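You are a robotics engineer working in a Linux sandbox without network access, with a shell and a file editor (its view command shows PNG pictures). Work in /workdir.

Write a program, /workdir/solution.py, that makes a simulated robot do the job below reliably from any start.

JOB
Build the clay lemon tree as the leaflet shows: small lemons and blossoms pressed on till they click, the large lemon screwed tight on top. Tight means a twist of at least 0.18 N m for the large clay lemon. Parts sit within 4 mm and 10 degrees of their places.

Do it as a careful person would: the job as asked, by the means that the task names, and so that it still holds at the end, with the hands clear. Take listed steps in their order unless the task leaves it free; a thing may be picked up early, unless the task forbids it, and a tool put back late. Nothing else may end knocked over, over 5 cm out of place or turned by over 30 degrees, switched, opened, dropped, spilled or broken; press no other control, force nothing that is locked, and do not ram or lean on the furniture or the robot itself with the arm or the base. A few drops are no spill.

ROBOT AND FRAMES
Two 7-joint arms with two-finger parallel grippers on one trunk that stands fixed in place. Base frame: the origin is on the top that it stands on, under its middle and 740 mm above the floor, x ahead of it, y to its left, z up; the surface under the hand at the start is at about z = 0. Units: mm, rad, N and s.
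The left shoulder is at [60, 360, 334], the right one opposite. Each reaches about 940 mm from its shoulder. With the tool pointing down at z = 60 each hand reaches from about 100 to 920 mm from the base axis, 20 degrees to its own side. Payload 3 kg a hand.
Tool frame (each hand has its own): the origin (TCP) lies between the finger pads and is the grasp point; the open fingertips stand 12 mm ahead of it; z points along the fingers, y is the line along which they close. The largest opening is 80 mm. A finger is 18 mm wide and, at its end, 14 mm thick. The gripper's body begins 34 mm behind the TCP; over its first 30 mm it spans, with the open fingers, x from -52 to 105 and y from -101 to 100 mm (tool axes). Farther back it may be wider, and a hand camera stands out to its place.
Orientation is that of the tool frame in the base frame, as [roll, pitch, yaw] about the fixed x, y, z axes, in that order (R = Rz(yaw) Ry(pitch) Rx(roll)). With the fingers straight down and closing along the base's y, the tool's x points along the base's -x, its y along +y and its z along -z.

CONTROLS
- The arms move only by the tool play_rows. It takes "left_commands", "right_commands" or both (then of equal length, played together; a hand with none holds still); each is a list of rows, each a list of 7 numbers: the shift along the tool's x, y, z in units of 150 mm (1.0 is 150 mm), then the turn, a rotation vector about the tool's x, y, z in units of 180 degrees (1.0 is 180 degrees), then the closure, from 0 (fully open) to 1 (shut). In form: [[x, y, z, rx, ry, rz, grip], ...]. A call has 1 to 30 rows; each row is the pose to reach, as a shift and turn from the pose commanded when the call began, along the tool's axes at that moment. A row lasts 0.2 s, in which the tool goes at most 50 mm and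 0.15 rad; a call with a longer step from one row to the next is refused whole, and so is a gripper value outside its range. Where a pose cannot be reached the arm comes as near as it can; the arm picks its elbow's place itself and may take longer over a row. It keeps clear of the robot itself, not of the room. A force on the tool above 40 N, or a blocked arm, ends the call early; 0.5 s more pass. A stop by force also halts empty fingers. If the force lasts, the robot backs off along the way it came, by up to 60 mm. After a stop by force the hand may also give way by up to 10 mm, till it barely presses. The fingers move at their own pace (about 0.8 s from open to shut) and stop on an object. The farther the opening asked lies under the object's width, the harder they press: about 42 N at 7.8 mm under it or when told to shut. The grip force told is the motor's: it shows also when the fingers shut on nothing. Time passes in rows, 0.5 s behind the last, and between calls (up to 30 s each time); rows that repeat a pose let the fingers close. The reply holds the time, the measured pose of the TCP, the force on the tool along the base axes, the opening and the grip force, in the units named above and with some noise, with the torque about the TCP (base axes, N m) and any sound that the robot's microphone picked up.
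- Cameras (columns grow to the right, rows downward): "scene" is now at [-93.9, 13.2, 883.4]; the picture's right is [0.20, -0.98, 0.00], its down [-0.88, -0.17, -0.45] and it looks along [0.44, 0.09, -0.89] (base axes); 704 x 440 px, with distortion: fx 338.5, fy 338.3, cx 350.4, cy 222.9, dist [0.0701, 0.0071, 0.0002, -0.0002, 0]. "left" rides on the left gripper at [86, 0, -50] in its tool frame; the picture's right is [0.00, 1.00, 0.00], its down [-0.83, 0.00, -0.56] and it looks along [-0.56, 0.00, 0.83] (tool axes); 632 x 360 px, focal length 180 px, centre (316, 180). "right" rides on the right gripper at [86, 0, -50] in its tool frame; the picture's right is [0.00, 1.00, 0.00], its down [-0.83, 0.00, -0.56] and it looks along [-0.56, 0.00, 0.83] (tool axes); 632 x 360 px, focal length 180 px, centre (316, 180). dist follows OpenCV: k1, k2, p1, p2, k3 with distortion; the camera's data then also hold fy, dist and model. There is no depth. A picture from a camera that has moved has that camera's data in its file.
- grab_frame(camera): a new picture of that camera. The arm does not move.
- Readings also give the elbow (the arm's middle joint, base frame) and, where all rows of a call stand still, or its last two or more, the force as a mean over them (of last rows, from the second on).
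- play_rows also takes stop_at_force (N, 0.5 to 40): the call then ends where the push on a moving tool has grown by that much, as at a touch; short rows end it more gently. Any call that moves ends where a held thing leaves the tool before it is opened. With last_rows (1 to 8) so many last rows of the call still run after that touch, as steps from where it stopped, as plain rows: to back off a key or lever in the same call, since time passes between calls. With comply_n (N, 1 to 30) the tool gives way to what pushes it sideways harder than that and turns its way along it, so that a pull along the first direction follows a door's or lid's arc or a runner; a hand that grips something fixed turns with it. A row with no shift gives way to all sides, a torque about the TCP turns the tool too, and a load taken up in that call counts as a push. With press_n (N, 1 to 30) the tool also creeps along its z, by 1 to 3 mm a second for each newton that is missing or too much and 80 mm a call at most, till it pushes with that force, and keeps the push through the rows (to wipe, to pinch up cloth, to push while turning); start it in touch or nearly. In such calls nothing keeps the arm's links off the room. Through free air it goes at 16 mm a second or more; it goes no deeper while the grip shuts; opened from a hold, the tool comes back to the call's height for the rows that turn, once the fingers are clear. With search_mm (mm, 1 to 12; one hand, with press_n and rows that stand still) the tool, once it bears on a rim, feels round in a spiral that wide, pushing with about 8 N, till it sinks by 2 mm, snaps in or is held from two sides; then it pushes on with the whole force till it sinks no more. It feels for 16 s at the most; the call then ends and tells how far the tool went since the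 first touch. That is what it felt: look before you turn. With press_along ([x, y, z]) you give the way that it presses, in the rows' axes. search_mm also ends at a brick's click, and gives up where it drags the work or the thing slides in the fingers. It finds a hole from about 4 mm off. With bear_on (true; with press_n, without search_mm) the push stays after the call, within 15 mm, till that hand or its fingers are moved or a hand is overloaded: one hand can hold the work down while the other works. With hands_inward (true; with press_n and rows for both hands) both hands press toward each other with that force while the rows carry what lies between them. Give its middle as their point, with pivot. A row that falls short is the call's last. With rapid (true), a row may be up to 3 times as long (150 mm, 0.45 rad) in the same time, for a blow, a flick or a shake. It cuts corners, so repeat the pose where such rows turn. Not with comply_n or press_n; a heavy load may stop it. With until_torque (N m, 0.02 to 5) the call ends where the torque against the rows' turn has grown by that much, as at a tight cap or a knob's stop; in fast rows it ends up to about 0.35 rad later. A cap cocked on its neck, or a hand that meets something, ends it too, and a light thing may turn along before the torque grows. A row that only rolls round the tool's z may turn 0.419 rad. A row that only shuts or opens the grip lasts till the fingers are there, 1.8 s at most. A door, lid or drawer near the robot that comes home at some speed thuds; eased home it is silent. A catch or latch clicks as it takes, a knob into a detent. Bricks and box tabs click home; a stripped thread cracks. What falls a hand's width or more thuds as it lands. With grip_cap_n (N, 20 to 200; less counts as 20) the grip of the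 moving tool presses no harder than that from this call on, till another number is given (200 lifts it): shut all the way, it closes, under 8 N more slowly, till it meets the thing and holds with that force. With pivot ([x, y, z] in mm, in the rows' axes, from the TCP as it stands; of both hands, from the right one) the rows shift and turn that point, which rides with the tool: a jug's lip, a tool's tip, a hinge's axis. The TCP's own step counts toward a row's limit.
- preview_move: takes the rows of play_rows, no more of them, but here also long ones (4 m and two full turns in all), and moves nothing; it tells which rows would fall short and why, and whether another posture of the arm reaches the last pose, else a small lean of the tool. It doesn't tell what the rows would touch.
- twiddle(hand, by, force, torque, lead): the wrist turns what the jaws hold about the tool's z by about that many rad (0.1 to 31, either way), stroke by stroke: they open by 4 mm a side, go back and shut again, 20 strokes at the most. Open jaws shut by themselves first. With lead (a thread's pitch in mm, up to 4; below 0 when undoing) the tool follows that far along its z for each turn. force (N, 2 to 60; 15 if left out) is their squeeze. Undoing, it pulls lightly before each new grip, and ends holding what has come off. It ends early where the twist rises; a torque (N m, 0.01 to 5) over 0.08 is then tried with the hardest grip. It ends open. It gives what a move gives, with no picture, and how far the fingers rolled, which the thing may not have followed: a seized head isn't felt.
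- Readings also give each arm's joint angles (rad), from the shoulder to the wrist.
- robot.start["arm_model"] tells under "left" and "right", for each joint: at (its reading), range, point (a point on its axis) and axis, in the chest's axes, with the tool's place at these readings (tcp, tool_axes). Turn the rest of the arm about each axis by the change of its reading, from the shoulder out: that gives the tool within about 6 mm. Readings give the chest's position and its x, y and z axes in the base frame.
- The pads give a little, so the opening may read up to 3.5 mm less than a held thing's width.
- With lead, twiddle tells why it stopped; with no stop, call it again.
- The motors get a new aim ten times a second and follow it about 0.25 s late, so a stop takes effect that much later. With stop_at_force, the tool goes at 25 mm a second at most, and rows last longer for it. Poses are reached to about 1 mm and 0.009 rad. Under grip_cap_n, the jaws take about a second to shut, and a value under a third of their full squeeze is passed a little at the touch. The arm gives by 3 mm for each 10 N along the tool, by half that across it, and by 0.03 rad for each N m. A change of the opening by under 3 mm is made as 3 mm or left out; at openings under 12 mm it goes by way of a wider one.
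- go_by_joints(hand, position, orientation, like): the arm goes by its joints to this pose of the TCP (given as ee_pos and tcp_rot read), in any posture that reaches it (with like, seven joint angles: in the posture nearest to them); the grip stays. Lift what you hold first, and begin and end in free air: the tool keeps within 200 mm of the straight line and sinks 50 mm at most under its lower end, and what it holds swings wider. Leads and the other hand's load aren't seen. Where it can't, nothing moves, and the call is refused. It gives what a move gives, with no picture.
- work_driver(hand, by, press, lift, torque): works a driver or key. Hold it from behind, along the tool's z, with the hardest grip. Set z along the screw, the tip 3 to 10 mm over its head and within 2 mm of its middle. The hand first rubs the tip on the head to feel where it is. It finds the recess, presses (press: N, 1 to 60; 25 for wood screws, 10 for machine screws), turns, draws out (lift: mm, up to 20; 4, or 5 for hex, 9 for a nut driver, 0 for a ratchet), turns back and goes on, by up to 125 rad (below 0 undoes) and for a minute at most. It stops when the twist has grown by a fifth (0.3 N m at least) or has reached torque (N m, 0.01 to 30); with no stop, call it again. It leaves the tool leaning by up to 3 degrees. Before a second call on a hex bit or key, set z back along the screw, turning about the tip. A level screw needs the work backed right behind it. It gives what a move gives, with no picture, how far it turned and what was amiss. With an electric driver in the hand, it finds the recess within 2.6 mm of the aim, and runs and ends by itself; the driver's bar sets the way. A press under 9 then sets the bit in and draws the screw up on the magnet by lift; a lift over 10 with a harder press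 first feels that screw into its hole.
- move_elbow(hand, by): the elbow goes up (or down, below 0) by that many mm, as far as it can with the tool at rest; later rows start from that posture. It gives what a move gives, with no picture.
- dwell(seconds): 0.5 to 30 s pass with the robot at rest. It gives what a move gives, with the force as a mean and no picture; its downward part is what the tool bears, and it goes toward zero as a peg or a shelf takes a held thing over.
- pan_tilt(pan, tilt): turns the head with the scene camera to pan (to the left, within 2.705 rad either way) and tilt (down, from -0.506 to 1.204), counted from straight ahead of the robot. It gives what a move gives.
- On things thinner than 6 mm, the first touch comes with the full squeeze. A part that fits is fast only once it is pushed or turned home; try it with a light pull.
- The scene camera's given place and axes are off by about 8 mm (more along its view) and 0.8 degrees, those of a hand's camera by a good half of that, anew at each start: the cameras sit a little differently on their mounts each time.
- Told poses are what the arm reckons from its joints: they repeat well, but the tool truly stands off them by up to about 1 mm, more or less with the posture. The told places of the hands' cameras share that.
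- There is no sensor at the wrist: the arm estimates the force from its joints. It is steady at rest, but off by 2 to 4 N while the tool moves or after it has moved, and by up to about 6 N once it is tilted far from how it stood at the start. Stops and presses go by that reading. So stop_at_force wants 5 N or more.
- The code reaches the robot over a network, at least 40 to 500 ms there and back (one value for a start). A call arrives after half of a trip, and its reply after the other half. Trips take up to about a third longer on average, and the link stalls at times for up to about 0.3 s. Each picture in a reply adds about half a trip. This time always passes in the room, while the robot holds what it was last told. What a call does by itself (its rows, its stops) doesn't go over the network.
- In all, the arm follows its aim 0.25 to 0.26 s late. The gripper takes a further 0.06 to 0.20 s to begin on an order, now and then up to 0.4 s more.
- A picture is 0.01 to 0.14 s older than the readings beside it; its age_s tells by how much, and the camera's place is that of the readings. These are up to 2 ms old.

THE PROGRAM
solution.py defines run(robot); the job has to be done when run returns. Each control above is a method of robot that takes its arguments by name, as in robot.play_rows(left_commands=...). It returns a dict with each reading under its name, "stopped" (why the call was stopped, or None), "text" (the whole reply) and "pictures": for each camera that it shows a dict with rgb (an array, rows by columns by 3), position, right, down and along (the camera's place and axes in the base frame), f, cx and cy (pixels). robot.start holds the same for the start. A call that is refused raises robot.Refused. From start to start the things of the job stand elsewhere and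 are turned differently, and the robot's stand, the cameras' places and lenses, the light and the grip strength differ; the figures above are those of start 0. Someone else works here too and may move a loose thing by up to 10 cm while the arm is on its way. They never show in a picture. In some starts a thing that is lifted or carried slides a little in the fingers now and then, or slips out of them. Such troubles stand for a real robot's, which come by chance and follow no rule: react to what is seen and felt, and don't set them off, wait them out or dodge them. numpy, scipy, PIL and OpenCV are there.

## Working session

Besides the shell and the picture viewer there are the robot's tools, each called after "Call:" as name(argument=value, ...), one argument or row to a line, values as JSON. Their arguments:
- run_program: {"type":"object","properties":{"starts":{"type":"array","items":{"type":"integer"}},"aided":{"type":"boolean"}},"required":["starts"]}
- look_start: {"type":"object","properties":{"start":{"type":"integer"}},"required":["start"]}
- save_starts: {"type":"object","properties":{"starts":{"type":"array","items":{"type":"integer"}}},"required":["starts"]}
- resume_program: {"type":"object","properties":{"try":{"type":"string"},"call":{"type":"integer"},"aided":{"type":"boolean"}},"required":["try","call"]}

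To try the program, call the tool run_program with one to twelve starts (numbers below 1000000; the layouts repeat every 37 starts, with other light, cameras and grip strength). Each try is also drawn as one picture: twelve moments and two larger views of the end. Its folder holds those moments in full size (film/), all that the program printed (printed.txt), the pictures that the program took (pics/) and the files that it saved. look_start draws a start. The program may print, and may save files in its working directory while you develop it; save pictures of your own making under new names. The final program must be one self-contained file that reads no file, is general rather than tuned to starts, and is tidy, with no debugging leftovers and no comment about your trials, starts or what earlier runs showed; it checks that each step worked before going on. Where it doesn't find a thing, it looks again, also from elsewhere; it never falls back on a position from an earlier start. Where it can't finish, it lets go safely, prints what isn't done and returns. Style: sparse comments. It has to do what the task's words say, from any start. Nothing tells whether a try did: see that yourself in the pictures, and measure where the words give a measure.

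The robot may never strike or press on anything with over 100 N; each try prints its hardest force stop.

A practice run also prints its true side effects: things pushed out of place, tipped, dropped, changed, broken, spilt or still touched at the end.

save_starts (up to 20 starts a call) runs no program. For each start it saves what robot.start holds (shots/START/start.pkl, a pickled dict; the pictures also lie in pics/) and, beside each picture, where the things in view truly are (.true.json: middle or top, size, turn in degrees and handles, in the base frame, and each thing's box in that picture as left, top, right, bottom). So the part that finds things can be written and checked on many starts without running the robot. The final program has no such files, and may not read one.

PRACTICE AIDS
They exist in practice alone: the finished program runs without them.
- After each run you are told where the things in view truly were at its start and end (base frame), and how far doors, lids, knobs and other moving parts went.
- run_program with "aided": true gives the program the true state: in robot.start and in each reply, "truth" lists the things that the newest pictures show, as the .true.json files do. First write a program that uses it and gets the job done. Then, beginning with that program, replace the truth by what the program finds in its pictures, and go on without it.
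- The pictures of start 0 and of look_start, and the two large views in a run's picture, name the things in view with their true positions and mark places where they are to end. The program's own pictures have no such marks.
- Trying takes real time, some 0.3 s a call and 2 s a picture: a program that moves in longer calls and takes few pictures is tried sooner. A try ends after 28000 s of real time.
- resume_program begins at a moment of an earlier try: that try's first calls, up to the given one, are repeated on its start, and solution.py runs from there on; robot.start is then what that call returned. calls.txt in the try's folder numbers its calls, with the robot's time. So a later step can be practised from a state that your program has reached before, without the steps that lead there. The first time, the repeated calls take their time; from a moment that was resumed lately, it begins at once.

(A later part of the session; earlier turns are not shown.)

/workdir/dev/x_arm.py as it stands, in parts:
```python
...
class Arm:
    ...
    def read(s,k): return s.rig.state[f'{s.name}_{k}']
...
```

```bash
cd /workdir && cat src/*.py > solution.py && cd /tmp && python3 -c "exec(compile(open('/workdir/solution.py').read(),'solution.py','exec'))" && cd /workdir && (timeout 560 python3 dev/sim.py 26 > /tmp/sim26.txt 2>&1 &) ; cd /workdir; cat src/a_geom.py src/b_kin.py src/c_world.py
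```

```text
"""Builds the clay lemon tree with two arms, guided by the hand cameras."""
import contextlib
import itertools
import warnings
from dataclasses import dataclass, field, replace

import cv2
import numpy as np
from scipy import ndimage
from scipy.optimize import differential_evolution
from scipy.sparse.csgraph import dijkstra
from scipy.spatial.transform import Rotation

X, Y, Z = np.eye(3)
DOWN = np.diag([-1.0, 1.0, -1.0])
deg = np.radians
warnings.filterwarnings('ignore', 'Gimbal lock')


class Trouble(Exception):
    """A step did not work; it may be tried again."""


class NoWay(Trouble):
    """A move could not be planned; nothing was touched."""


class Gone(Trouble):
    """A part is not where it was believed to be."""


# ---------------------------------------------------------------- geometry

def unit(v):
    v = np.asarray(v, float)
    return v / np.maximum(np.linalg.norm(v, axis=-1, keepdims=True), 1e-12)


def norm(v):
    return np.sqrt(np.einsum('...i,...i', v, v))


def turn(v):
    return Rotation.from_rotvec(v).as_matrix()


def turn_of(R):
    return Rotation.from_matrix(R).as_rotvec()


def angle(a, b):
    return np.arccos(np.clip(unit(a) @ unit(b), -1, 1))


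def heading(a):
    return np.array([np.cos(a), np.sin(a), 0.0])


def swing(a, b):
    """The shortest turn that takes direction a to b."""
    n = np.cross(a, b)
    if norm(n) < 1e-9:
        n = np.cross(a, X if abs(a[0]) < 0.9 else Y)
    return turn(unit(n) * angle(a, b))


def tool_axes(yaw, lean=0.0):
    """Fingers down, the camera towards yaw + pi; a positive lean tips the wrist towards yaw."""
    return turn(Z * yaw) @ turn(Y * lean) @ DOWN


class Pose:
    def __init__(self, p=(0, 0, 0), R=None):
        self.p = np.array(p, float)
        self.R = np.eye(3) if R is None else np.array(R, float)

    def __matmul__(self, other):
        if isinstance(other, Pose):
            return Pose(self.p + self.R @ other.p, self.R @ other.R)
        return np.asarray(other, float) @ self.R.T + self.p

    def inv(self):
        return Pose(-self.R.T @ self.p, self.R.T)

    def moved(self, shift):
        return Pose(self.p + shift, self.R)

    def turned(self, rotvec, about=None):
        about = self.p if about is None else about
        R = turn(rotvec)
        return Pose(about + R @ (self.p - about), R @ self.R)

    @property
    def axis(self):
        return self.R[:, 2]

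    @property
    def yaw(self):
        return np.arctan2(self.R[1, 0], self.R[0, 0])


def level_frame(pose):
    """The same axis and origin, spun so that y is level."""
    across = np.cross(Z, pose.axis)
    y = unit(across) if norm(across) > 0.05 else unit(Y - pose.axis * pose.axis[1])
    return Pose(pose.p, np.column_stack([np.cross(y, pose.axis), y, pose.axis]))


class View:
    """A picture with the pose of its camera (x right, y down, z along)."""

    def __init__(self, picture):
        self.rgb = np.ascontiguousarray(picture['rgb'][..., :3])
        self.f, self.centre = picture['f'], np.array([picture['cx'], picture['cy']], float) - 0.5
        if 'dist' in picture:
            K = np.array([[self.f, 0, self.centre[0]], [0, picture.get('fy', self.f), self.centre[1]], [0, 0, 1]])
            square = K.copy()
            square[1, 1] = self.f
            self.rgb = cv2.undistort(self.rgb, K, np.array(picture['dist'], float), None, square)
        axes = np.column_stack([picture[k] for k in ('right', 'down', 'along')])
        self.told = Pose(picture['position'], Rotation.from_matrix(axes).as_matrix())
        self.smooth = cv2.GaussianBlur(self.rgb.astype(np.float32), (0, 0), 0.5)
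        self.usual = cv2.medianBlur(self.rgb, 41)
        self.size = np.array(self.rgb.shape[1::-1])
        self.fingers, self.screens = [], []
        self.adjust(Pose(), np.ones(3))

    def adjust(self, correction, balance):
        self.pose, self.balance, self.maps = self.told @ correction, balance, {}
        self.cover = np.full(self.rgb.shape[:2], np.inf, np.float32)
        for points in self.fingers:
            self.screen(points, 0.0)
        for points in self.screens:
            self.screen(points)

    def screen(self, points, depth=None):
        """Marks what lies behind the convex body with these corners as hidden."""
        depths = self.depth(points)
        if depths.min() > 5:
            mask = np.zeros(self.cover.shape, np.uint8)
            cv2.fillConvexPoly(mask, cv2.convexHull(np.int32(np.round(self.project(points)))), 1)
            np.minimum(self.cover, depths.mean() if depth is None else depth, self.cover, where=mask > 0)

    def depth(self, points):
        return (np.asarray(points) - self.pose.p) @ self.pose.axis

    def project(self, points):
        c = (np.asarray(points) - self.pose.p) @ self.pose.R
        return c[..., :2] / np.maximum(c[..., 2:], 1e-3) * self.f + self.centre

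    def sees(self, points, pixels=None, margin=5):
        pixels = self.project(points) if pixels is None else pixels
        inside = np.all((pixels >= margin) & (pixels <= self.size - 1 - margin), -1)
        at = np.clip(pixels + 0.5, 0, self.size - 1).astype(int)
        return inside & (self.depth(points) < self.cover[at[..., 1], at[..., 0]])

# ---------------------------------------------------------------- kinematics

class Chain:
    """Forward and inverse kinematics of one arm, for many postures at once."""

    def __init__(self, model, chest):
        self.at = np.array(model['at'])
        self.low, self.high = np.array(model['range']).T
        self.points = chest @ np.array(model['point'])
        self.axes = unit(np.array(model['axis']) @ chest.R.T)
        self.tool = chest @ Pose(model['tcp'], Rotation.from_matrix(np.array(model['tool_axes']).T).as_matrix())
        self.skew = np.array([np.cross(np.eye(3), a) for a in self.axes])

    def forward(self, q):
        """Tool places and axes, and the joints' points and axes."""
        change = np.atleast_2d(q) - self.at
        R, p = np.tile(np.eye(3), (len(change), 1, 1)), np.zeros((len(change), 3))
        points, axes = [], []
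        for i, K in enumerate(self.skew):
            points.append(R @ self.points[i] + p)
            axes.append(R @ self.axes[i])
            a = change[:, i, None, None]
            R = R @ (np.eye(3) + np.sin(a) * K + (1 - np.cos(a)) * (K @ K))
            p = points[-1] - R @ self.points[i]
        return R @ self.tool.p + p, R @ self.tool.R, np.stack(points, 1), np.stack(axes, 1)

    def inverse(self, p, R, seed, steps=40):
        """Postures near the seeds that keep off the joint limits, and which of them reach their pose."""
        q = np.array(seed, float)
        low, high = self.low + 0.06, self.high - 0.06
        for step in range(steps + 1):
            at, axes_now, points, axes = self.forward(q)
            error = np.hstack([(p - at) / 300, turn_of(R @ axes_now.transpose(0, 2, 1))])
            if step == steps:
                break
            J = np.concatenate([np.cross(axes, at[:, None] - points) / 300, axes], 2)
            inverse = J @ np.linalg.inv(J.transpose(0, 2, 1) @ J + 1e-3 * np.eye(6))
            relief = 0.4 * (np.maximum(low + 0.3 - q, 0) - np.maximum(q - high + 0.3, 0)) * (step < steps - 6)
            change = relief + np.einsum('nij,nj->ni', inverse, error - np.einsum('nij,ni->nj', J, relief))
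            change *= np.minimum(1, 0.4 / np.maximum(np.abs(change).max(1, keepdims=True), 1e-9))
            q = np.clip(q + change, low, high)
        return q, norm(error) < 3e-3

    def slack(self, q):
        return np.minimum(q - self.low, self.high - q).min(-1)


# ---------------------------------------------------------------- room and clearances

BOARD_TOP, POT_HALF, POT_TOP, ROD_TOP = 9.0, 55.0, 60.0, 200.0
LEAFLET_WIDTH = 436.0
CORNERS = np.array(list(itertools.product((-1, 1), repeat=3)))
NO_BALLS = np.zeros((0, 4))


def balls(points, radius):
    points = np.reshape(points, (-1, 3))
    return np.column_stack([points, np.broadcast_to(radius, len(points))])


def chain_of_balls(a, b, radius, spacing=None):
    count = int(np.ceil(norm(np.subtract(b, a)) / (spacing or radius))) + 1
    return balls(np.linspace(a, b, count), radius)


def place_balls(pose, local):
    return balls(pose @ local[:, :3], local[:, 3])


def ball_corners(ball):
    return ball[:3] + ball[3] * unit([c for c in itertools.product((-1, 0, 1), repeat=3) if any(c)])


def box_distance(points, half):
    d = [np.abs(points[..., k]) - np.asarray(half)[..., k] for k in range(3)]
    return np.sqrt(sum(np.maximum(c, 0) ** 2 for c in d)) + np.minimum(np.maximum(np.maximum(d[0], d[1]), d[2]), 0)


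def hand_boxes(gap):
    """Middles, half sizes and roundings of boxes that cover a hand, in its tool frame."""
    palm = [(-20, 20, -101, 101, -52, -34, 2), (-26, 26, -101, 101, -77, -48, 2), (-32, 32, -101, 101, -104, -72, 6),
            (-53, -26, -17, 17, -85, -47, 4), (-11, 11, -gap / 2, gap / 2, -36, -28, 1)]
    camera = [(75, 113, -15, 15, -87, -47, 12), (28, 58, -6, 6, -104, -78, 5), (52, 84, -6, 6, -92, -64, 5)]
    wrist = [(-30, 30, -92, 92, -148, -100, 15), (-50, 50, -50, 50, -305, -92, 40)]
    boxes = palm + camera + wrist
    for inner, outer, back, front, wide in ((0, 14.5, -9, 12, 9), (4, 21, -18, -7, 10), (8, 28, -36, -16, 11)):
        boxes += [(-wide, wide, gap / 2 + inner, gap / 2 + outer, back, front, 1),
                  (-wide, wide, -gap / 2 - outer, -gap / 2 - inner, back, front, 1)]
    boxes = np.array(boxes, float)
    low, high, rounding = boxes[:, 0:6:2], boxes[:, 1:6:2], boxes[:, 6]
    return (low + high) / 2, (high - low) / 2 - rounding[:, None], rounding


def box_gaps(p, R, gap, obstacles):
    """Least distance between the hand at each pose and the balls."""
    middles, halves, rounding = map(np.float32, hand_boxes(gap))
    least = np.full(len(p), 1e3)
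    obstacles = obstacles[norm(obstacles[:, :3] - p.mean(0)) - obstacles[:, 3] < norm(p - p.mean(0)).max() + 340]
    local = np.float32((obstacles[None, :, :3] - p[:, None]) @ R)
    near = box_distance(local - (30, 0, -140), (90, 105, 165)) - obstacles[:, 3] < 30
    poses, which = np.nonzero(near)
    d = box_distance(local[poses, which][:, None] - middles, halves) - rounding
    np.minimum.at(least, poses, d.min(1) - obstacles[which, 3])
    return least


class Room:
    """What stands still: the tiled top with its near left corner, the walls, the leaflet, the boards and the pot."""

    def __init__(self):
        self.corner = np.array([-150.0, 650.0, 0.0])
        self.leaflet = (-600.0, 600.0)
        self.boards = []
        self.pot = None

    def floor(self, points):
        """Height of the table or of a board under these points."""
        z = np.zeros(np.shape(points)[:-1])
        for board in self.boards:
            z[np.all(np.abs(board.pose.inv() @ points)[..., :2] < board.shape.half[:2], -1)] = BOARD_TOP
        return z

    def wall_distance(self, points):
        x, y, z = np.moveaxis(points - self.corner, -1, 0)
        window = np.hypot(np.maximum(757 - x, 0), np.maximum(195 - z, 0))
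        leaflet = np.maximum.reduce([(588 - x) * 0.86 + z * 0.51, z - 270, self.leaflet[0] - points[..., 1],
                                     points[..., 1] - self.leaflet[1]]) - 3
        counter = np.maximum(-40 - y, z - 150)
        shelf = np.maximum.reduce([-80 - y, 500 - x, 330 - z])
        door = np.hypot(np.maximum(x + 90, 0), np.maximum(y + 1065, 0))
        return np.minimum.reduce([778 - x, y + 1182, window, leaflet, counter, shelf, door])

    def distance(self, points):
        d = np.minimum(self.wall_distance(points), points[..., 2])
        for board in self.boards:
            d = np.minimum(d, box_distance(board.pose.inv() @ points, board.shape.half))
        if self.pot:
            d = np.minimum(d, box_distance(self.pot.pose.inv() @ points, (POT_HALF, POT_HALF, POT_TOP)))
        return d

    def edges(self):
        """Balls along the rod, the pegs and the edges that could reach between the corners of the hand."""
        leaflet = [chain_of_balls(self.corner * X + (590, y, 0), self.corner * X + (750, y, 262), 12)
                   for y in self.leaflet]
        return np.vstack(leaflet + [part.balls for part in self.boards + [self.pot] if part])

    def hand_gaps(self, p, R, gap, obstacles, load=NO_BALLS):
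        """Least distance of the hand, and of its load, from the room and the obstacles at each pose."""
        if len(p) > 100:
            return np.concatenate([self.hand_gaps(p[k:k + 100], R[k:k + 100], gap, obstacles, load)
                                   for k in range(0, len(p), 100)])
        middles, halves, rounding = hand_boxes(gap)
        corners = balls(middles[:, None] + CORNERS * halves[:, None], np.repeat(rounding, 8))
        corners = np.vstack([corners, load])
        points = corners[:, :3] @ R.transpose(0, 2, 1) + p[:, None]
        least = np.minimum((self.distance(points) - corners[:, 3]).min(1), box_gaps(p, R, gap, obstacles))
        if len(load):
            least = np.minimum(least, ball_gaps(points[:, -len(load):], load[:, 3], obstacles))
        return least


def ball_gaps(points, radii, obstacles):
    """Least distance between each set of balls and the obstacles."""
    low, high = points.min((0, 1)) - radii.max() - 40, points.max((0, 1)) + radii.max() + 40
    obstacles = obstacles[np.all((obstacles[:, :3] + obstacles[:, 3:] > low)
                                 & (obstacles[:, :3] - obstacles[:, 3:] < high), 1)]
    if not len(obstacles):
        return np.full(len(points), 1e3)
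    squares = (points ** 2).sum(-1)[..., None] + (obstacles[:, :3] ** 2).sum(-1) - 2 * points @ obstacles[:, :3].T
    return (np.sqrt(np.maximum(squares, 0)) - radii[:, None] - obstacles[:, 3]).min((1, 2))


LINK_RADII = np.array([58] * 4 + [64] * 3 + [58] * 3 + [60, 58] + [42, 38] + [56, 54])
ELBOW, FOREARM = 7, 12


def link_points(points, axes, side):
    """Middles of balls that cover the shoulder, the upper arm, the elbow, the forearm and the wrist."""
    shoulder, bend, elbow, wrist = points[:, 1], points[:, 2], points[:, 3], points[:, 5]
    upper = [shoulder + axes[:, 1] * k for k in (-72, -30, 30, 72)]
    upper += [shoulder + (bend - shoulder) * k for k in (0.35, 0.6, 0.85)]
    root = wrist - axes[:, 4] * np.einsum('ni,ni->n', wrist - elbow, axes[:, 4])[:, None]
    fore = [root + (wrist - root) * k - axes[:, 5] * side * out
            for k, out in ((0.2, 0), (0.42, 8), (0.62, 50), (0.8, 82), (1, 0), (1, 76))]
    return np.stack(upper + [elbow + axes[:, 3] * k for k in (-54, 0, 54)] + fore, 1)
```

```bash
cd /workdir; cat src/d_arm.py src/e_calib.py
```

```text
# ---------------------------------------------------------------- an arm

OPEN = 80.0
REST = np.array([0, -0.7, 0, 1.85, 0, 1.95, -0.4])
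# Points just behind the hand that the robot also keeps clear of itself.
GUARD = balls(list(itertools.product([-58], (-17, 0, 17), (-45, -85))), 0)

# Searches for a way: the clearance, the spread and number of further random postures, and the paths to try.
SEARCHES = [(22, 0, 0, 40), (22, 0.4, 70, 100), (22, 0.8, 250, 240),
            (14, 0.2, 150, 190), (9, 0.4, 220, 240), (7, 0, 0, 200)]


def shortest_path(lengths, free, tries):
    """The shortest path from node 0 to node 1; its edges are checked only when they are needed."""
    checked = set()
    for _ in range(tries):
        before, path = dijkstra(lengths, indices=0, return_predecessors=True)[1], [1]
        while path[0] > 0:
            path.insert(0, before[path[0]])
        if path[0] < 0:
            break
        for a, b in zip(path, path[1:]):
            if (a, b) not in checked and not free(a, b):
                lengths[a, b] = lengths[b, a] = 0
                break
            checked.add((a, b))
        else:
            return path


class Arm:
    def __init__(self, rig, name):
        self.rig, self.name = rig, name
        start = rig.robot.start
        self.chain = Chain(start['arm_model'][name], Pose(start['chest position'], np.array(start['chest axes']).T))
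        self.shoulder = self.chain.points[0]
        self.side = np.sign(self.shoulder[1])
        self.closure = 1 - min(self.gap / OPEN, 1) if self.gap < 78 else 0.0
        self.correction, self.balance = Pose(), np.ones(3)
        self.mount = self.pose.inv() @ View(start['pictures'][name]).told
        self.held, self.width, self.heard = None, 0.0, ''
        self.failed, self.refused, self.trail = [], [], []
        self.column = self.column_balls()
        self.resting = self.body(REST)

    def reading(self, key):
        return self.rig.state[f'{self.name}_{key}']

    @property
    def pose(self):
        return Pose(self.reading('ee_pos'), Rotation.from_euler('xyz', self.reading('tcp_rot')).as_matrix())

    @property
    def q(self):
        return np.array(self.reading('joint angles'))

    @property
    def gap(self):
        return self.reading('finger_gap')

    @property
    def other(self):
        return self.rig.arms[self.rig.arms[0] is self]

    @property
    def load(self):
        return self.held.balls if self.held else NO_BALLS

    @property
    def parked(self):
        return np.abs(self.q - REST).max() < 0.2

    def distrust(self, tool):
        """The cost of a tool pose for being like one that has failed."""
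        likeness = [max(norm(tool.p - t.p) / 15, norm(turn_of(tool.R @ t.R.T)) / 0.35)
                    for t in self.failed if norm(tool.p - t.p) < 15]
        return sum(np.inf if k < 0.3 else 4.0 for k in likeness if k < 1)

    def look(self):
        self.still()
        view = View(self.rig.robot.grab_frame(camera=self.name)['pictures'][self.name])
        view.fingers = hand_screens(self.pose, self.gap)
        view.screens = [ball_corners(ball) for arm in self.rig.arms for ball in arm.links()]
        if self.rig.room.pot:
            view.screens.append(self.rig.room.pot.pose @ POT_BODY)
        view.adjust(self.correction, self.balance)
        return view

    def aim(self, target, distance, yaw, lean):
        """The tool pose from which the camera sees the target in the middle of its picture."""
        R = tool_axes(yaw, lean)
        return Pose(target - R @ (self.mount.p + self.mount.axis * distance), R)

    # clearances

    def column_balls(self):
        """Balls that cover what the hand must keep off on the robot's own stand."""
        foot = self.shoulder * (X + Y)
        base = [chain_of_balls(foot + (x, 0, 10), foot + (x, 0, 135), radius, 21)
                for x, radius in ((0, 99), (-35, 96), (-70, 96))]
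        return np.vstack([chain_of_balls(foot + Z * 130, self.shoulder, 60, 25), *base, balls(foot + Z * 35, 104),
                          chain_of_balls((15, 0, 20), (15, 0, 70), 55, 25),
                          chain_of_balls((-10, 0, 90), (-60, 0, 800), 42, 35),
                          balls((-90, 0, 880), 110),
                          *(chain_of_balls((x, 0, 40), (x - 50, 0, 760), 42, 120) for x in (-130, -250))])

    def links(self, q=None):
        points, axes = self.chain.forward(self.q if q is None else q)[2:]
        stand = chain_of_balls(self.shoulder * (X + Y) + Z * 20, self.shoulder, 62, 45)
        return np.vstack([balls(link_points(points, axes, self.side)[0], LINK_RADII), stand])

    def body(self, q):
        p, R = self.chain.forward(q)[:2]
        hand = [(0, y, -75, 48) for y in (-70, 0, 70)] + [(0, y, -10, 30) for y in (-35, 35)] + [(92, 0, -67, 25)]
        hand += [(0, 0, z, 55) for z in (-130, -190, -250)]
        return np.vstack([self.links(q), place_balls(Pose(p[0], R[0]), np.array(hand))])

    def link_gaps(self, q, obstacles):
        """Least distance of the arm's links from the room, the obstacles and the robot itself."""
        links = link_points(*self.chain.forward(q)[2:], self.side)
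        least = np.minimum((self.rig.room.distance(links) - LINK_RADII).min(1), ball_gaps(links, LINK_RADII, obstacles))
        least = np.minimum(least, ball_gaps(links, LINK_RADII, np.vstack([self.other.resting, self.other.column])) - 10)
        for posture in self.refused:
            least[np.abs(q - posture)[:, :6].max(1) < min(0.2, np.abs(self.q - posture)[:6].max() - 0.02)] = -np.inf
        return np.minimum(least, ball_gaps(links[:, FOREARM:], LINK_RADII[FOREARM:], self.column) - 5)

    def hand_gaps(self, p, R, gap, obstacles, load=NO_BALLS):
        """The zone that the robot guards around itself is known only roughly, so its rim counts as a tight fit."""
        other_stand = chain_of_balls(self.other.shoulder * (X + Y) + Z * 200, self.other.shoulder, 88, 25)
        zone = np.vstack([self.column, self.other.column, self.other.resting + (0, 0, 0, 6), other_stand])
        outer = np.vstack([GUARD, load])
        own = np.minimum(box_gaps(p, R, gap, zone),
                         ball_gaps(p[:, None] + outer[:, :3] @ R.transpose(0, 2, 1), outer[:, 3], zone))
        return np.minimum(np.interp(own, (-100, -6, 0, 1000), (-93, 1, 2, 1002)),
                          self.rig.room.hand_gaps(p, R, gap, obstacles, load))

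    def gaps(self, q, obstacles):
        p, R = self.chain.forward(q)[:2]
        return np.minimum(self.hand_gaps(p, R, self.gap, obstacles, self.load), self.link_gaps(q, obstacles))

    def postures(self, ways, obstacles):
        """For each way, a list of tool poses, the best posture at its first pose and that posture's cost."""
        p, R = np.array([[t.p for t in way] for way in ways]), np.array([[t.R for t in way] for way in ways])
        bearing = -self.side * np.arctan2(*(p[:, 0] - self.shoulder).T[1::-1])
        swivels = [(s, r) for s in (-1.5, -0.7, 0, 0.7, 1.5) for r in (-2.7, -0.8, 1.1)]
        seeds = np.array([[self.q] + [(b + s, -0.3, -s * 0.8, 2.3, 0, 1.1, r) for s, r in swivels] for b in bearing])
        q = np.clip(seeds.reshape(-1, 7), self.chain.low + 0.1, self.chain.high - 0.1)
        cost, first = np.zeros(len(q)), None
        for k in range(p.shape[1]):
            before = q
            places, axes = np.repeat(p[:, k], seeds.shape[1], 0), np.repeat(R[:, k], seeds.shape[1], 0)
            q, reached = self.chain.inverse(places, axes, q, 12 if k else 40)
            first = first if k else q
            cost[~reached | (k > 0) & (np.abs(q - before).max(1) > 1.0)] = np.inf
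            live = np.isfinite(cost)
            if not live.any():
                break
            room = self.link_gaps(q[live], obstacles)
            strain = 12 * np.maximum(0.4 - self.chain.slack(q[live]), 0) + 0.06 * np.maximum(50 - room, 0)
            strain += 6 * np.maximum(0.3 - np.abs(q[live, 5] - np.pi), 0)
            strain += 4 * np.maximum(0.9 - q[live, 3], 0) + 15 * np.maximum(q[live, 3] - 2.72, 0)
            cost[live] = np.where(room < 12, np.inf, np.maximum(cost[live], strain))
        cost += 0.15 * norm((first - self.q) * (1, 1, 1, 1, 1, 1, 0.5))
        cost += 0.3 * np.abs(first[:, 2]) + 0.2 * np.abs(first[:, 4])
        cost, first = cost.reshape(len(ways), -1), first.reshape(len(ways), -1, 7)
        best = cost.argmin(1)
        return first[np.arange(len(ways)), best], cost.min(1)

    # moves

    def rows(self, target, step=45.0):
        now = self.pose
        shift, spin = now.R.T @ (target.p - now.p), turn_of(now.R.T @ target.R)
        count = int(max(1, np.ceil(norm(shift) / step), np.ceil(norm(spin) / 0.14)))
        return [[*(shift * k / count / 150).tolist(), *(spin * k / count / np.pi).tolist(), self.closure]
                for k in range(1, count + 1)]

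    def call(self, control, **arguments):
        reply = self.rig.call(control, **arguments)
        self.heard += reply['text']
        return reply

    def play(self, rows, **options):
        return self.call('play_rows', **{self.name + '_commands': rows}, **options)

    def still(self, count=1, **options):
        return self.play([[0, 0, 0, 0, 0, 0, self.closure]] * count, **options)

    def line(self, target, step=45.0, within=2.5, **options):
        """Goes straight to the target; tells why it was stopped, if it was."""
        for _ in range(4):
            stopped = self.play(self.rows(target, step)[:30], **options)['stopped']
            if stopped or norm(self.pose.p - target.p) < within:
                return stopped
        if norm(self.pose.p - target.p) > 2.5:
            raise Trouble(f'the {self.name} arm fell short')

    def rise(self, height, **options):
        """Goes up; near an arm's base, it slants away from that as much as it has to."""
        away = min(((self.pose.p - arm.shoulder) * (X + Y) for arm in self.rig.arms), key=norm)
        slants = (6, height / 2, height * 1.5) if norm(away) < 200 else (0,)
        *steep, last = [self.pose.moved(Z * height + unit(away) * slant) for slant in slants]
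        return self.line(next(filter(self.can_follow, steep), last), 16, **options)

    def push(self, direction, force, rows, **options):
        return self.still(rows, press_n=force, press_along=(self.pose.R.T @ direction).tolist(), **options)

    def can_follow(self, target):
        rows = self.rows(target, max(10.0, norm(target.p - self.pose.p) / 29))
        return 'fall short' not in self.rig.robot.preview_move(**{self.name + '_commands': rows[:30]})['text']

    def set_gap(self, gap, **options):
        self.closure = float(np.clip(1 - gap / OPEN, 0, 1))
        return self.still(**options)

    def route(self, goal, obstacles):
        """Postures from here to the goal, joined by free straight lines of the joints."""
        ends = np.array([self.q, goal])
        end_gaps = self.gaps(ends, obstacles)

        def clear(q):
            near_ends = (end_gaps + 1.8 * room * np.abs(q[:, None] - ends).max(2)).min(1) - 3
            return self.gaps(q, obstacles) > np.minimum(room, near_ends)

        def free(a, b):
            q = np.linspace(graph[a], graph[b], int(np.abs(graph[b] - graph[a]).max() * 440 / room) + 3)
            return clear(q[2::5]).all() and clear(q).all()

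        def outreach(q):
            wrist = self.chain.forward(q)[2][:, 5] - self.shoulder
            return np.column_stack([wrist[:, 0], norm(wrist[:, :2])])

        def usable(q):
            return q[(self.chain.forward(q)[0][:, 2] < 620) & np.all(outreach(q) > least_outreach, 1)]

        least_outreach = np.minimum((-20, 140), outreach(ends).min(0) - 20)
        seeds = np.repeat([ends[0], ends.mean(0), goal], 4, 0)
        p, R = self.chain.forward(seeds)[:2]
        lifts = np.tile([35, 80, 140, 220], 3)[:, None]
        inward = unit(((330, self.side * 150, 0) - p) * (X + Y)) * (lifts - 35) * 0.3
        lifted = np.vstack([self.chain.inverse(p + Z * lifts + inward, R, seeds, 12)[0], REST])
        nodes = known = np.vstack([REST, usable(np.vstack([lifted, *self.trail[-12:]]))])
        for room, spread, count, tries in SEARCHES:
            random = self.rig.random.normal(self.rig.random.choice(lifted, count), spread)
            random = np.clip(random, self.chain.low + 0.2, self.chain.high - 0.2)
            nodes = np.vstack([nodes, usable(random)]) if count else known
            graph = np.vstack([ends, nodes[clear(nodes)]])
            path = shortest_path(norm(graph[:, None] - graph) ** (1 + 0.5 * (room < 20)) + 0.4, free, tries)
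            if path:
                self.trail.extend(graph[path[:-1]])
                return list(graph[path[1:]])
        raise NoWay(f'no free way for the {self.name} arm')

    def swing_to(self, q, target=None, splits=2):
        """Goes straight by the joints, in legs that give no cause for a detour, and tells whether it got there."""
        p, R = self.chain.forward(np.linspace(self.q, q, 13))[:2]
        if norm(p - np.linspace(p[0], p[-1], 13)).max() > 120 or p[:, 2].min() < min(p[0, 2], p[-1, 2]) - 30:
            return self.swing_to((self.q + q) / 2, None, splits) and self.swing_to(q, target, splits)
        target = target or Pose(p[-1], R[-1])
        try:
            reply = self.rig.call('go_by_joints', hand=self.name, position=target.p.tolist(), like=q.tolist(),
                                  orientation=Rotation.from_matrix(target.R).as_euler('xyz').tolist())
        except NoWay:
            if splits:
                return self.swing_to((self.q + q) / 2, None, splits - 1) and self.swing_to(q, target, splits - 1)
            if np.abs(q - REST).max() > 0.4:
                self.refused.append(q)
            return False
        if reply['stopped']:
            raise Trouble(f'move stopped: {reply["stopped"]}')
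        return norm(self.links() - self.links(q))[ELBOW:].max() < 25

    def go_round(self, q, target=None):
        way = self.route(q, self.rig.obstacles())
        return all(self.swing_to(via) for via in way[:-1]) and self.swing_to(q, target)

    def travel(self, target, q=None, then=None):
        """Parks the other arm and goes to the target by a free way, in a posture from which it can go on."""
        self.other.park()
        for attempt in range(3):
            if q is None or attempt:
                (q,), (cost,) = self.postures([[target, then or target]], self.rig.obstacles())
                if not np.isfinite(cost):
                    break
            if self.go_round(q, target):
                return
        raise NoWay(f'the {self.name} arm cannot reach {target.p.round()}')

    def park(self):
        if not self.parked and not any(self.go_round(REST) for _ in range(4)):
            raise NoWay(f'the {self.name} arm cannot be parked')

    def approach(self, option):
        """Goes to the option's approach pose, if it can go on from there; a failed option is not chosen again."""
        self.failed.append(option.tool)
        with contextlib.suppress(NoWay):
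            self.travel(option.above, option.q, option.tool)
            if not option.way.any() or self.can_follow(option.tool):
                self.failed.pop()
                return True
        return False

# ---------------------------------------------------------------- hand cameras

def hand_screens(tool, gap):
    """Corners of the parts of a hand that stand in its own camera's picture."""
    middles, halves, rounding = hand_boxes(gap)
    fingers = [middles[i] + CORNERS * (halves[i] + rounding[i] + 0.4) for i in range(-6, 0)]
    return [tool @ corners for corners in fingers + [brick((0, -101, -40), (20, 101, -33))]]


def features(view):
    grey = cv2.cvtColor(view.rgb, cv2.COLOR_RGB2GRAY)
    grey = cv2.normalize(cv2.GaussianBlur(grey, (0, 0), 0.5), None, 0, 255, cv2.NORM_MINMAX)
    sift = cv2.SIFT_create(1500, contrastThreshold=0.015, enable_precise_upscale=True)
    points, looks = sift.detectAndCompute(grey, cv2.erode(np.uint8(view.cover > 0), np.ones((21, 21), np.uint8)))
    if looks is None or len(points) < 2:
        return np.zeros((0, 2)), None
    return np.array([k.pt for k in points]), np.sqrt(looks / looks.sum(1, keepdims=True))


def calibrate(views):
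    """How the camera truly sits on its mount, from the same spots seen in several pictures."""
    found = [features(v) for v in views]
    first, second, rays = [], [], []
    for i, j in itertools.combinations([k for k, f in enumerate(found) if f[1] is not None], 2):
        for best, rival in cv2.BFMatcher().knnMatch(found[i][1], found[j][1], k=2):
            if best.distance < 0.8 * rival.distance:
                first.append(i)
                second.append(j)
                rays.append([(*(found[k][0][n] - views[k].centre) / views[k].f, 1)
                             for k, n in ((i, best.queryIdx), (j, best.trainIdx))])
    if len(rays) < 60:
        raise Trouble('too few spots to calibrate the camera')
    first, second, rays = np.array(first), np.array(second), np.array(rays)
    spread = np.concatenate([[0.01] * 3, [5.0] * 3, np.tile([0.0008] * 3 + [0.35] * 3, len(views))])

    def misses(x):
        shifts = (x * spread).reshape(-1, 6)
        mount, *own = [Pose(s[3:], turn(s[:3])) for s in shifts]
        poses = [v.told @ mount @ o for v, o in zip(views, own)]
        p, R = np.array([c.p for c in poses]), np.array([c.R for c in poses])
        a, b = np.einsum('nij,nj->ni', R[first], rays[:, 0]), np.einsum('nij,nj->ni', R[second], rays[:, 1])
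        base = p[second] - p[first]
        slope_a = np.einsum('nij,ni->nj', R[first], np.cross(b, base))[:, :2]
        slope_b = np.einsum('nij,ni->nj', R[second], np.cross(base, a))[:, :2]
        return (a * np.cross(b, base)).sum(1) / np.hypot(norm(slope_a), norm(slope_b)) * views[0].f

    x = np.zeros(len(spread))
    for gate in (10, 6, 3, 1.5, 1, 0.8, 0.8):
        miss = misses(x)
        weight = (np.abs(miss) < 2 * gate) / np.sqrt(1 + (3 * miss / gate) ** 2) / max(gate / 2, 0.6)
        J = np.column_stack([(misses(x + d) - miss) / 0.01 for d in np.eye(len(x)) * 0.01]) * weight[:, None]
        x -= np.linalg.solve(J.T @ J + np.eye(len(x)), J.T @ (miss * weight) + x)
    agreeing = np.abs(misses(x)) < 0.8
    doubt = np.sqrt(np.diag(np.linalg.inv(J.T @ J + np.eye(len(x))))) * spread
    if agreeing.sum() < 50:
        raise Trouble('the pictures do not agree on the camera')
    shift = (x * spread)[:6]
    return Pose(shift[3:], turn(shift[:3])), doubt[3:6].max()
```

```bash
cd /workdir; cat src/k_build.py
```

```text
# ---------------------------------------------------------------- building the tree

STEPS = [LONG_TRUNK, BIG_BRANCH, *[LEMON] * 4, *[BLOSSOM] * 4,
         LONG_TRUNK, SMALL_BRANCH, *[LEMON] * 4,
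         SHORT_TRUNK, BIG_LEMON]
# The tilts from which a part settles well when it is let go, each with its cost.
RESTING = {LEMON: ((0, 1), (90, 3)), BIG_LEMON: ((90, 0),), BIG_BRANCH: ((0, 0),), SMALL_BRANCH: ((0, 0),),
           BLOSSOM: ((0, 0), (12, 3), (70, 14), (85, 15), (100, 16)),
           LONG_TRUNK: ((0, 0), (15, 3), (90, 14)), SHORT_TRUNK: ((0, 0), (15, 1), (30, 3), (90, 14))}
PEG_HEIGHT, SQUARE_PART, THREAD_START, TWIST = 11.0, 170.0, 189.0, 0.3


def held_part(arm):
    return replace(arm.held, pose=arm.pose @ arm.held.pose)


def peg_pose(branch, index):
    """The seat of a level branch under the peg's tip, leaning outward as the branch does when it is pressed."""
    seat = branch.shape.pegs[index][1]
    tip = branch.pose @ (seat + Z * PEG_HEIGHT)
    return Pose((*tip[:2], branch.pose.p[2] + seat[2]), turn(np.cross(Z, unit(tip - branch.pose.p)) * deg(3)))


class Builder(Rig):
    def __init__(self, robot):
        super().__init__(robot)
        self.unseen = []

    @property
    def stack(self):
        return [part for part in self.tree if part.shape not in FRUIT]

    @property
    def top(self):
        return POT_TOP + sum(part.shape.height for part in self.stack)

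    def goals(self, shape):
        if shape in FRUIT:
            branch, colour = self.stack[-1], 'yellow' if shape is LEMON else 'white'
            taken = [part.seat for part in self.tree]
            return [Goal(peg_pose(branch, i), -45 * Z, SPINS, peg=i)
                    for i, (cup, _) in enumerate(branch.shape.pegs) if cup == colour and (branch, i) not in taken]
        heights = sorted({max(self.top, z) for z in (168, 160, 150, 130, 105, 0)})
        return [Goal(self.room.pot.pose @ Pose(Z * z), Z * (z - ROD_TOP - 25),
                     QUARTERS if shape.pegs else SPINS, (z - self.top) / 200 + 5 * (z > self.top + 75))
                for z in ([THREAD_START] if shape is BIG_LEMON else heights)]

    def resting_goals(self, part):
        """Open places to put the part down: upright if it stands well, or else with its top towards an arm."""
        shape, goals = part.shape, []
        for spot, cost in self.free_spots(part):
            towards = min((arm.shoulder - spot for arm in self.arms), key=norm) * (X + Y)
            for tilt, extra in RESTING[shape] + ((np.degrees(part.tilt), 30),) * (not shape.pegs):
                for bearing in SPINS[::3] if tilt else [0.0]:
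                    askew = 0.7 * abs(angle(heading(bearing), towards) - 0.8) * (tilt > 50)
                    goals.append(Goal(rest_pose(shape, spot, tilt, bearing), -50 * Z, SPINS, cost + extra + askew))
        return goals

    # taking

    def go_to_best(self, plan):
        """Brings an arm to the approach pose of the best option that it can get to."""
        for _ in range(8):
            option = plan()
            if option is NOTHING:
                break
            if not option.arm.held and abs(option.arm.gap - option.gap) > 1:
                option.arm.set_gap(option.gap)
            if option.arm.approach(option):
                return option
        return NOTHING

    def go_to_goal(self, arm, goals):
        candidates = placings(arm.held, goals, arm.width + 9)
        option = self.go_to_best(lambda: best_option(arm, candidates, self.obstacles(), arm.load))
        if option is NOTHING:
            raise Trouble(f'the {arm.held.shape.name} cannot be brought to its place in this grasp')
        return option

    def pick(self, part, option):
        arm, view = option.arm, option.arm.look()
        seen = fit(option.part, [view], 0.4, 0.02, 0.05, (3, 2, 1.5),
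                   nearby(part, [p for p in self.loose if p is not part]))
        shift = seen.centre - option.part.centre
        wrong_way_round = part.lies and end_vote(seen, view) < -0.85
        if seen.score < (0.08 if part.shape is BLOSSOM else 0.2) or norm(shift) > 4 or wrong_way_round:
            raise Trouble(f'the {part.shape.name} does not lie as it did')
        tool = option.tool.moved(shift * (X + Y))
        if arm.line(tool, 10, 4, stop_at_force=8) and norm(arm.pose.p - tool.p) > 3:
            arm.failed.append(option.tool)
            arm.line(option.above, 15)
            raise Trouble(f'the fingers met something at the {part.shape.name}')
        arm.set_gap(0, grip_cap_n=35 if part.shape is LEMON else 25)
        if not -option.leeway < arm.gap - option.width < 2.5:
            arm.set_gap(option.gap)
            arm.line(option.above, 15)
            raise Trouble(f'the {part.shape.name} is not between the fingers')
        pose = arm.pose.inv() @ seen.pose
        gripped = part.shape.pieces[0][1] if option.width in (part.shape.width, SOCKET) else part.shape.points
        across = (pose @ gripped)[:, 1]
        arm.held, arm.width = Part(part.shape, pose.moved(-Y * (across.min() + across.max()) / 2)), arm.gap
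        self.loose.remove(part)
        if arm.line(option.above, 15, stop_at_force=25):
            raise Trouble(f'the {part.shape.name} did not come up')
        return arm

    def check_hold(self, arm, view, keen=False):
        """Measures how the part sits in the fingers; of a round one, only a slide across the line of sight shows."""
        part = held_part(arm)
        if arm.gap < arm.width - 6:
            raise Trouble(f'the {part.shape.name} has slipped out')
        if part.shape.pegs:
            kept = fit(part, [view], 0.2, 0.01, 0.01, (2, 1.5))
            slid = fit(part, [view], 2.0, 0.15, 0.1, (8, 6, 4, 2.5, 1.5))
            if slid.score > max(0.35, kept.score + (0 if keen else 0.15)):
                arm.held.pose = arm.pose.inv() @ slid.pose
            return
        slid = fit(part, [view], 3.0, 0.01, 0.03, (7, 4, 2.5, 1.5))
        across = unit(np.cross(part.centre - view.pose.p, arm.pose.R[:, 1]))
        slide = (slid.centre - part.centre) @ across
        if slid.score > 0.2 and (keen or abs(slide) > part.shape.width / 15):
            arm.held.pose = arm.pose.inv() @ part.pose.moved(across * slide)

    def release(self, arm, above):
        arm.set_gap(arm.width + 9)
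        arm.held = None
        arm.line(arm.pose.moved(Z * (above.p - arm.pose.p)), 16)

    def put_down(self, arm):
        held = arm.held
        option = self.go_to_goal(arm, self.resting_goals(held_part(arm)))
        self.check_hold(arm, arm.look())
        lowest = ((option.tool @ held.pose) @ held.shape.points)[:, 2].min() - self.room.floor(option.part.centre)
        tool = option.tool.moved(-Z * (lowest + 0.5))
        for force in (6, 7, 8):
            if arm.pose.p[2] > tool.p[2] + 5:
                arm.line(tool, 5, stop_at_force=force)
        self.loose.append(held_part(arm))
        self.release(arm, option.above)

    def plan_shift(self, part):
        return plan_transfer(self.arms, part, self.resting_goals(part), self.obstacles(part), shifting_turns(part))

    def plan_mount(self, part, limit=np.inf):
        return plan_transfer(self.arms, part, self.goals(part.shape), self.obstacles(part), mounting_turns(part), limit)

    def shift_one(self, parts):
        """Puts the first of the parts that can be taken down where, and so that, it is easier to take."""
        for part in parts:
            if self.plan_shift(part) is not NOTHING:
                self.inspect(part)
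                option = self.go_to_best(lambda: self.plan_shift(part))
                if option is not NOTHING:
                    self.put_down(self.pick(part, option))
                    return True
        return False

    def shove(self, part):
        """Pushes or rakes a part that cannot be grasped out of its corner."""
        option = self.go_to_best(lambda: plan_shove(self, part))
        if option is not NOTHING:
            arm = option.arm
            arm.failed.append(option.tool)
            with contextlib.suppress(Trouble):
                if not arm.line(option.tool, 10, stop_at_force=8):
                    arm.set_gap(min(option.gap, 0.7 * part.shape.width), grip_cap_n=25)
                    arm.line(option.tool.moved(option.part.pose.p - part.pose.p), 4, stop_at_force=12)
            if arm.gap > 3:
                arm.set_gap(arm.gap + 14)
            part.pose = part.pose.moved((arm.pose.p - option.tool.p) * (X + Y))
            arm.rise(50)
            self.survey()

    def fetch(self, shape):
        """Takes such a part in a grasp that brings it to the tree; one that lies awkwardly is shifted first."""
        for limit in (13, 16) + (np.inf,) * 6:
            parts = sorted((p for p in self.loose if p.shape is shape),
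                           key=lambda p: p.tilt + (p.score < 0.35) + self.random.uniform(0, 0.3))
            if not parts:
                raise Trouble(f'no {shape.name} was found')
            part = next((p for p in parts if self.plan_mount(p, limit) is not NOTHING), parts[0])
            self.inspect(part)
            option = self.go_to_best(lambda: self.plan_mount(part, limit))
            if option is not NOTHING:
                return self.pick(part, option)
            neighbours = sorted(nearby(part, [p for p in self.loose if p not in parts]),
                                key=lambda p: norm(p.centre - part.centre))
            if limit < np.inf:
                self.shift_one([part])
            elif not self.shift_one([part] + [p for p in parts + neighbours if p is not part]):
                self.shove(part)
        raise Trouble(f'no grasp brings the {shape.name} to the tree')

    def clear_around_pot(self):
        """Moves parts away that the grown tree would make hard to take."""
        pot = self.room.pot.pose
        crown = place_balls(pot, balls(lathe([(75, 100), (70, 130), (46, 180)], sides=16), 18))
        for part in sorted(self.loose, key=lambda p: -norm(p.centre - pot.p)):
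            if norm((part.centre - pot.p)[:2]) < 200 and part.shape is not BIG_BRANCH:
                candidates, obstacles = [c for lean in ALL_LEANS for c in grasps(part, lean)], self.obstacles(part)
                limit = min(easiest(self.arms, candidates, obstacles, 9).cost, 9) + 3
                if easiest(self.arms, candidates, np.vstack([obstacles, crown]), limit) is NOTHING:
                    self.shift_one([part])

    # mounting

    def fit_tree(self, view, pot_pose, held):
        """Copies of the pot and the tree with the top branch fitted to the view, their score, and the hub's miss."""
        parts, off_rod = [replace(part) for part in [self.room.pot] + self.tree], 0.0
        move_together(parts, pot_pose)
        for branch in [part for part in self.tree if part.shape.pegs][-1:]:
            crown = [copy for copy, part in zip(parts[1:], self.tree) if branch in (part, part.seat[0])]
            whole, others = joined(crown), [part for part in parts[1:] if part not in crown] + held
            fits = [fit(replace(whole, pose=whole.pose.turned(Z * spin)), [view],
                        (0.5, 0.5, 0.3), 0.06, 0.04, (6, 4, 2, 1.5), others)
                    for spin in deg([0, 9, -9])]
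            move_together(crown, max(fits, key=lambda p: p.score).pose)
            off_rod = norm((crown[0].pose.p - pot_pose.p)[:2])
        return parts, fit(joined(parts), [view], 0.15, 0.001, 0.003, (2, 1.5), held).score, off_rod

    def check_tree(self, view, held=()):
        """Measures the pot and the top branch again; a branch can tip and turn a little on the rod."""
        parts, held = [self.room.pot] + self.tree, list(held)
        pots = [fit(parts[0], [view], (0.15, 0.15, 0.05), 0.001, 0.003, (3, 2, 1.5), self.tree + held),
                fit(joined(parts), [view], (5, 5, 0.05), 0.001, 0.1, (9, 6, 4, 2, 1.5), held)]
        kept, moved = (self.fit_tree(view, pot.pose, held) for pot in pots)
        seen, score, _ = moved if moved[1] > max(kept[1] + 0.12 - 0.05 * (kept[2] - moved[2]), 0.25) else kept
        if score < 0.15:
            raise Trouble('the tree has been moved')
        for part, copy in zip(parts, seen):
            part.pose = copy.pose

    def line_up(self, arm, again):
        """Brings the held part over a goal, and tells the goal and the tool pose there after a last look."""
        shape = arm.held.shape
        for _ in range(3):
            goals = self.goals(shape)
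            option = self.go_to_goal(arm, goals)
            view = arm.look()
            self.check_hold(arm, view, again)
            if arm.held.lies and end_vote(held_part(arm), view) < -0.85:
                arm.held = arm.held.flipped
                raise Trouble(f'the {shape.name} is held the wrong way round')
            self.check_tree(view, [held_part(arm)])
            goal = self.goals(shape)[goals.index(option.goal)]
            pose = goal.pose @ option.goal.pose.inv() @ option.part.pose
            if not shape.pegs:
                now = held_part(arm).pose.R
                pose = Pose(goal.pose.p, swing(now[:, 2], goal.pose.axis) @ now)
            tool = pose @ arm.held.pose.inv()
            if norm(tool.p - option.tool.p) < 5 and norm(turn_of(tool.R @ option.tool.R.T)) < 0.12:
                return goal, tool
        raise Trouble(f'the {shape.name} cannot be brought to the tree in this grasp')

    def lower(self, arm, tool, depth):
        """Lowers the held part over a tip, which it meets that high above the tool pose, till it is there or bears."""
        arm.heard = ''
        if arm.line(tool.moved(Z * (depth + 5)), 12, 1.0, stop_at_force=10):
            raise Trouble(f'the {arm.held.shape.name} met something over the tree')
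        arm.line(tool, 4, stop_at_force=6)

    def press_on(self, arm):
        shape, branch = arm.held.shape, self.stack[-1]
        for again in (False, True, True):
            goal, tool = self.line_up(arm, again)
            seat, above = branch.shape.pegs[goal.peg][1], tool.moved(-goal.way)
            self.lower(arm, tool, (branch.pose @ seat - goal.pose.p)[2] + PEG_HEIGHT)
            arm.push(-Z, 9, 5)
            if arm.pose.p[2] > tool.p[2] + 2.5:
                arm.push(-Z, 9, 2, search_mm=4)
            for force in (13, 18, 23, 28):
                off = arm.pose.p - tool.p
                astray = norm(off[:2]) > 6 or not -14 < off[2] < 4
                if 'snap' in arm.heard or astray or arm.push(-Z, force, 8)['stopped']:
                    break
            if 'snap' not in arm.heard:
                deepest = arm.pose
                arm.line(deepest.moved(Z * 20), 15)
                if 'snap' in arm.heard:
                    arm.line(deepest, 4, stop_at_force=6)
            if 'snap' in arm.heard:
                spin = held_part(arm).pose.R
                self.tree.append(Part(shape, Pose(branch.pose @ seat, swing(spin[:, 2], branch.pose.axis) @ spin),
                                      seat=(branch, goal.peg)))
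                return self.release(arm, above)
            arm.line(above, 16, stop_at_force=20)
        raise Trouble(f'the {shape.name} did not click')

    def slide_on(self, arm):
        shape = arm.held.shape
        for again in (False, True, True):
            goal, tool = self.line_up(arm, again)
            self.lower(arm, tool, ROD_TOP - goal.pose.p[2])
            threaded = tool.p[2] + max(4, SQUARE_PART - goal.pose.p[2])
            if arm.pose.p[2] > tool.p[2] + 4:
                arm.line(tool, 3, stop_at_force=7)
            if arm.pose.p[2] > threaded:
                arm.push(-Z, 8, 3)
            if arm.pose.p[2] > threaded:
                arm.push(-Z, 9, 2, search_mm=4)
            if arm.pose.p[2] < threaded and norm((arm.pose.p - tool.p)[:2]) < 6:
                for _ in range(3):
                    if arm.pose.p[2] > tool.p[2] + 10:
                        arm.line(arm.pose.moved(Z * (tool.p - arm.pose.p)), 4, stop_at_force=7)
                spin, height = held_part(arm).pose.R, THREAD_START if shape is BIG_LEMON else self.top
                self.tree.append(Part(shape, Pose(self.room.pot.pose.p + Z * height, swing(spin[:, 2], Z) @ spin)))
                return self.release(arm, tool.moved(-goal.way))
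            arm.rise((tool.p - goal.way - arm.pose.p)[2], stop_at_force=20)
        raise Trouble(f'the {shape.name} did not go on the rod')

    def push_home(self, seen):
        """Takes hold of the newest part of the tree where it is seen to hang, and pushes it down."""
        candidates, obstacles = [c for lean in LEANS for c in grasps(seen, lean)], self.obstacles(self.tree[-1])
        option = self.go_to_best(lambda: easiest(self.arms, candidates, obstacles))
        if option is not NOTHING:
            arm = option.arm
            if not arm.line(option.tool, 10, stop_at_force=8):
                arm.set_gap(0, grip_cap_n=30)
                arm.push(-Z, 25 if seen.shape in FRUIT else 8, 12)
                arm.set_gap(option.gap)
            arm.line(option.above, 16)

    def in_place(self, views=()):
        """Whether the newest part of the tree is seen in its place; one that hangs too high is pushed home."""
        part, others = self.tree[-1], self.tree[:-1] + [self.room.pot]
        rises = (0, 7) if part.shape in FRUIT + (BIG_LEMON,) else np.arange(0, ROD_TOP - part.pose.p[2], 8)
        guesses = [part.pose.moved(Z * rise).turned(Z * spin) for rise in rises
                   for spin in deg([0, 24, 48] if part.shape is BLOSSOM else [0])]
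        for attempt in range(4):
            views = views if views and not attempt else self.close_views(part.centre)
            fits = [fit(replace(part, pose=pose), views, 1.2, 0.06, 0.1, (4, 2.5, 1.5), others) for pose in guesses]
            seen = max(fits, key=lambda p: p.score + 0.08 * (p is fits[0]))
            if seen.score > 0.2 and norm(seen.centre - part.centre) < 3.5:
                part.pose = seen.pose if part.shape.pegs else part.pose
                return True
            if attempt and seen.score > 0.3:
                self.push_home(seen)
        return False

    def confirm(self, arm):
        """Sees that the newest part stayed on the tree; if it is not seen there, it is looked for elsewhere."""
        with contextlib.suppress(Trouble):
            view = arm.look()
            if not self.tree[-1].shape.pegs:
                self.check_tree(view)
            if self.in_place([view]):
                return
        part, pot = self.tree.pop(), self.room.pot.pose
        self.loose.append(part)
        self.free_hands()
        self.survey()
        part.pose = self.room.pot.pose @ pot.inv() @ part.pose
        self.loose = [other for other in self.loose
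                      if other.shape is not part.shape or norm((other.centre - part.centre)[:2]) > 15]
        if sum(other.shape is part.shape for other in self.loose + self.tree) == KIT[part.shape]:
            raise Trouble(f'the {part.shape.name} did not stay on the tree')
        self.tree.append(part)
        if not self.in_place():
            self.unseen.append(part.shape.name)

    def tighten(self):
        lemon = self.tree[-1]
        for _ in range(3):
            candidates = [Option(0.0, Pose(lemon.pose.p + Z * 35, tool_axes(spin)), -50 * Z, BIG_LEMON.width + 14)
                          for spin in SPINS]
            option = self.go_to_best(lambda: easiest(self.arms, candidates, self.obstacles(lemon)))
            if option is NOTHING:
                break
            arm = option.arm
            arm.heard = ''
            if not arm.line(option.tool, 10, stop_at_force=8):
                for _ in range(6):
                    reply = arm.call('twiddle', hand=arm.name, by=12.0, force=15, torque=TWIST, lead=0.8)
                    if reply['stopped']:
                        break
                arm.set_gap(option.gap)
            arm.rise(50)
            if 'torque asked for' in arm.heard:
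                lemon.pose.p[2] = self.top - BIG_LEMON.height
                return self.confirm(arm)
        raise Trouble('the large lemon did not get tight')

    # the whole job

    def free_hands(self):
        for arm in self.arms:
            if arm.held and arm.gap < arm.width - 6:
                arm.held = None
            for _ in range(4):
                if not arm.parked and arm.gaps(arm.q[None], self.obstacles())[0] < 10:
                    arm.rise(25, stop_at_force=15)
            if arm.held:
                self.put_down(arm)

    def persist(self, action, *arguments):
        for attempt in range(10):
            try:
                if attempt:
                    self.free_hands()
                    self.survey()
                return action(*arguments)
            except Trouble as trouble:
                print(f'Trying again: {trouble}')
        raise Trouble('too many tries failed')

    def add(self, shape, count):
        if len(self.tree) < count:
            arm = self.fetch(shape)
            (self.press_on if shape in FRUIT else self.slide_on)(arm)
            self.confirm(arm)

    def build(self):
        self.overview()
        self.measure()
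        for count, shape in enumerate(STEPS, 1):
            if shape is BIG_BRANCH:
                self.persist(self.clear_around_pot)
            self.persist(self.add, shape, count)
        self.persist(self.tighten)


def run(robot):
    builder = Builder(robot)
    try:
        builder.build()
        print(f'Not seen in place: {", ".join(builder.unseen)}.' if builder.unseen else 'The lemon tree is built.')
    except Trouble as trouble:
        left = [shape.name for shape in STEPS[len(builder.tree):]] + ['tightening the large lemon']
        print(f'Not finished: {trouble}. Still to do: {", ".join(left)}.')
        with contextlib.suppress(Trouble):
            builder.free_hands()
    for arm in builder.arms:
        with contextlib.suppress(Trouble):
            arm.park()
```

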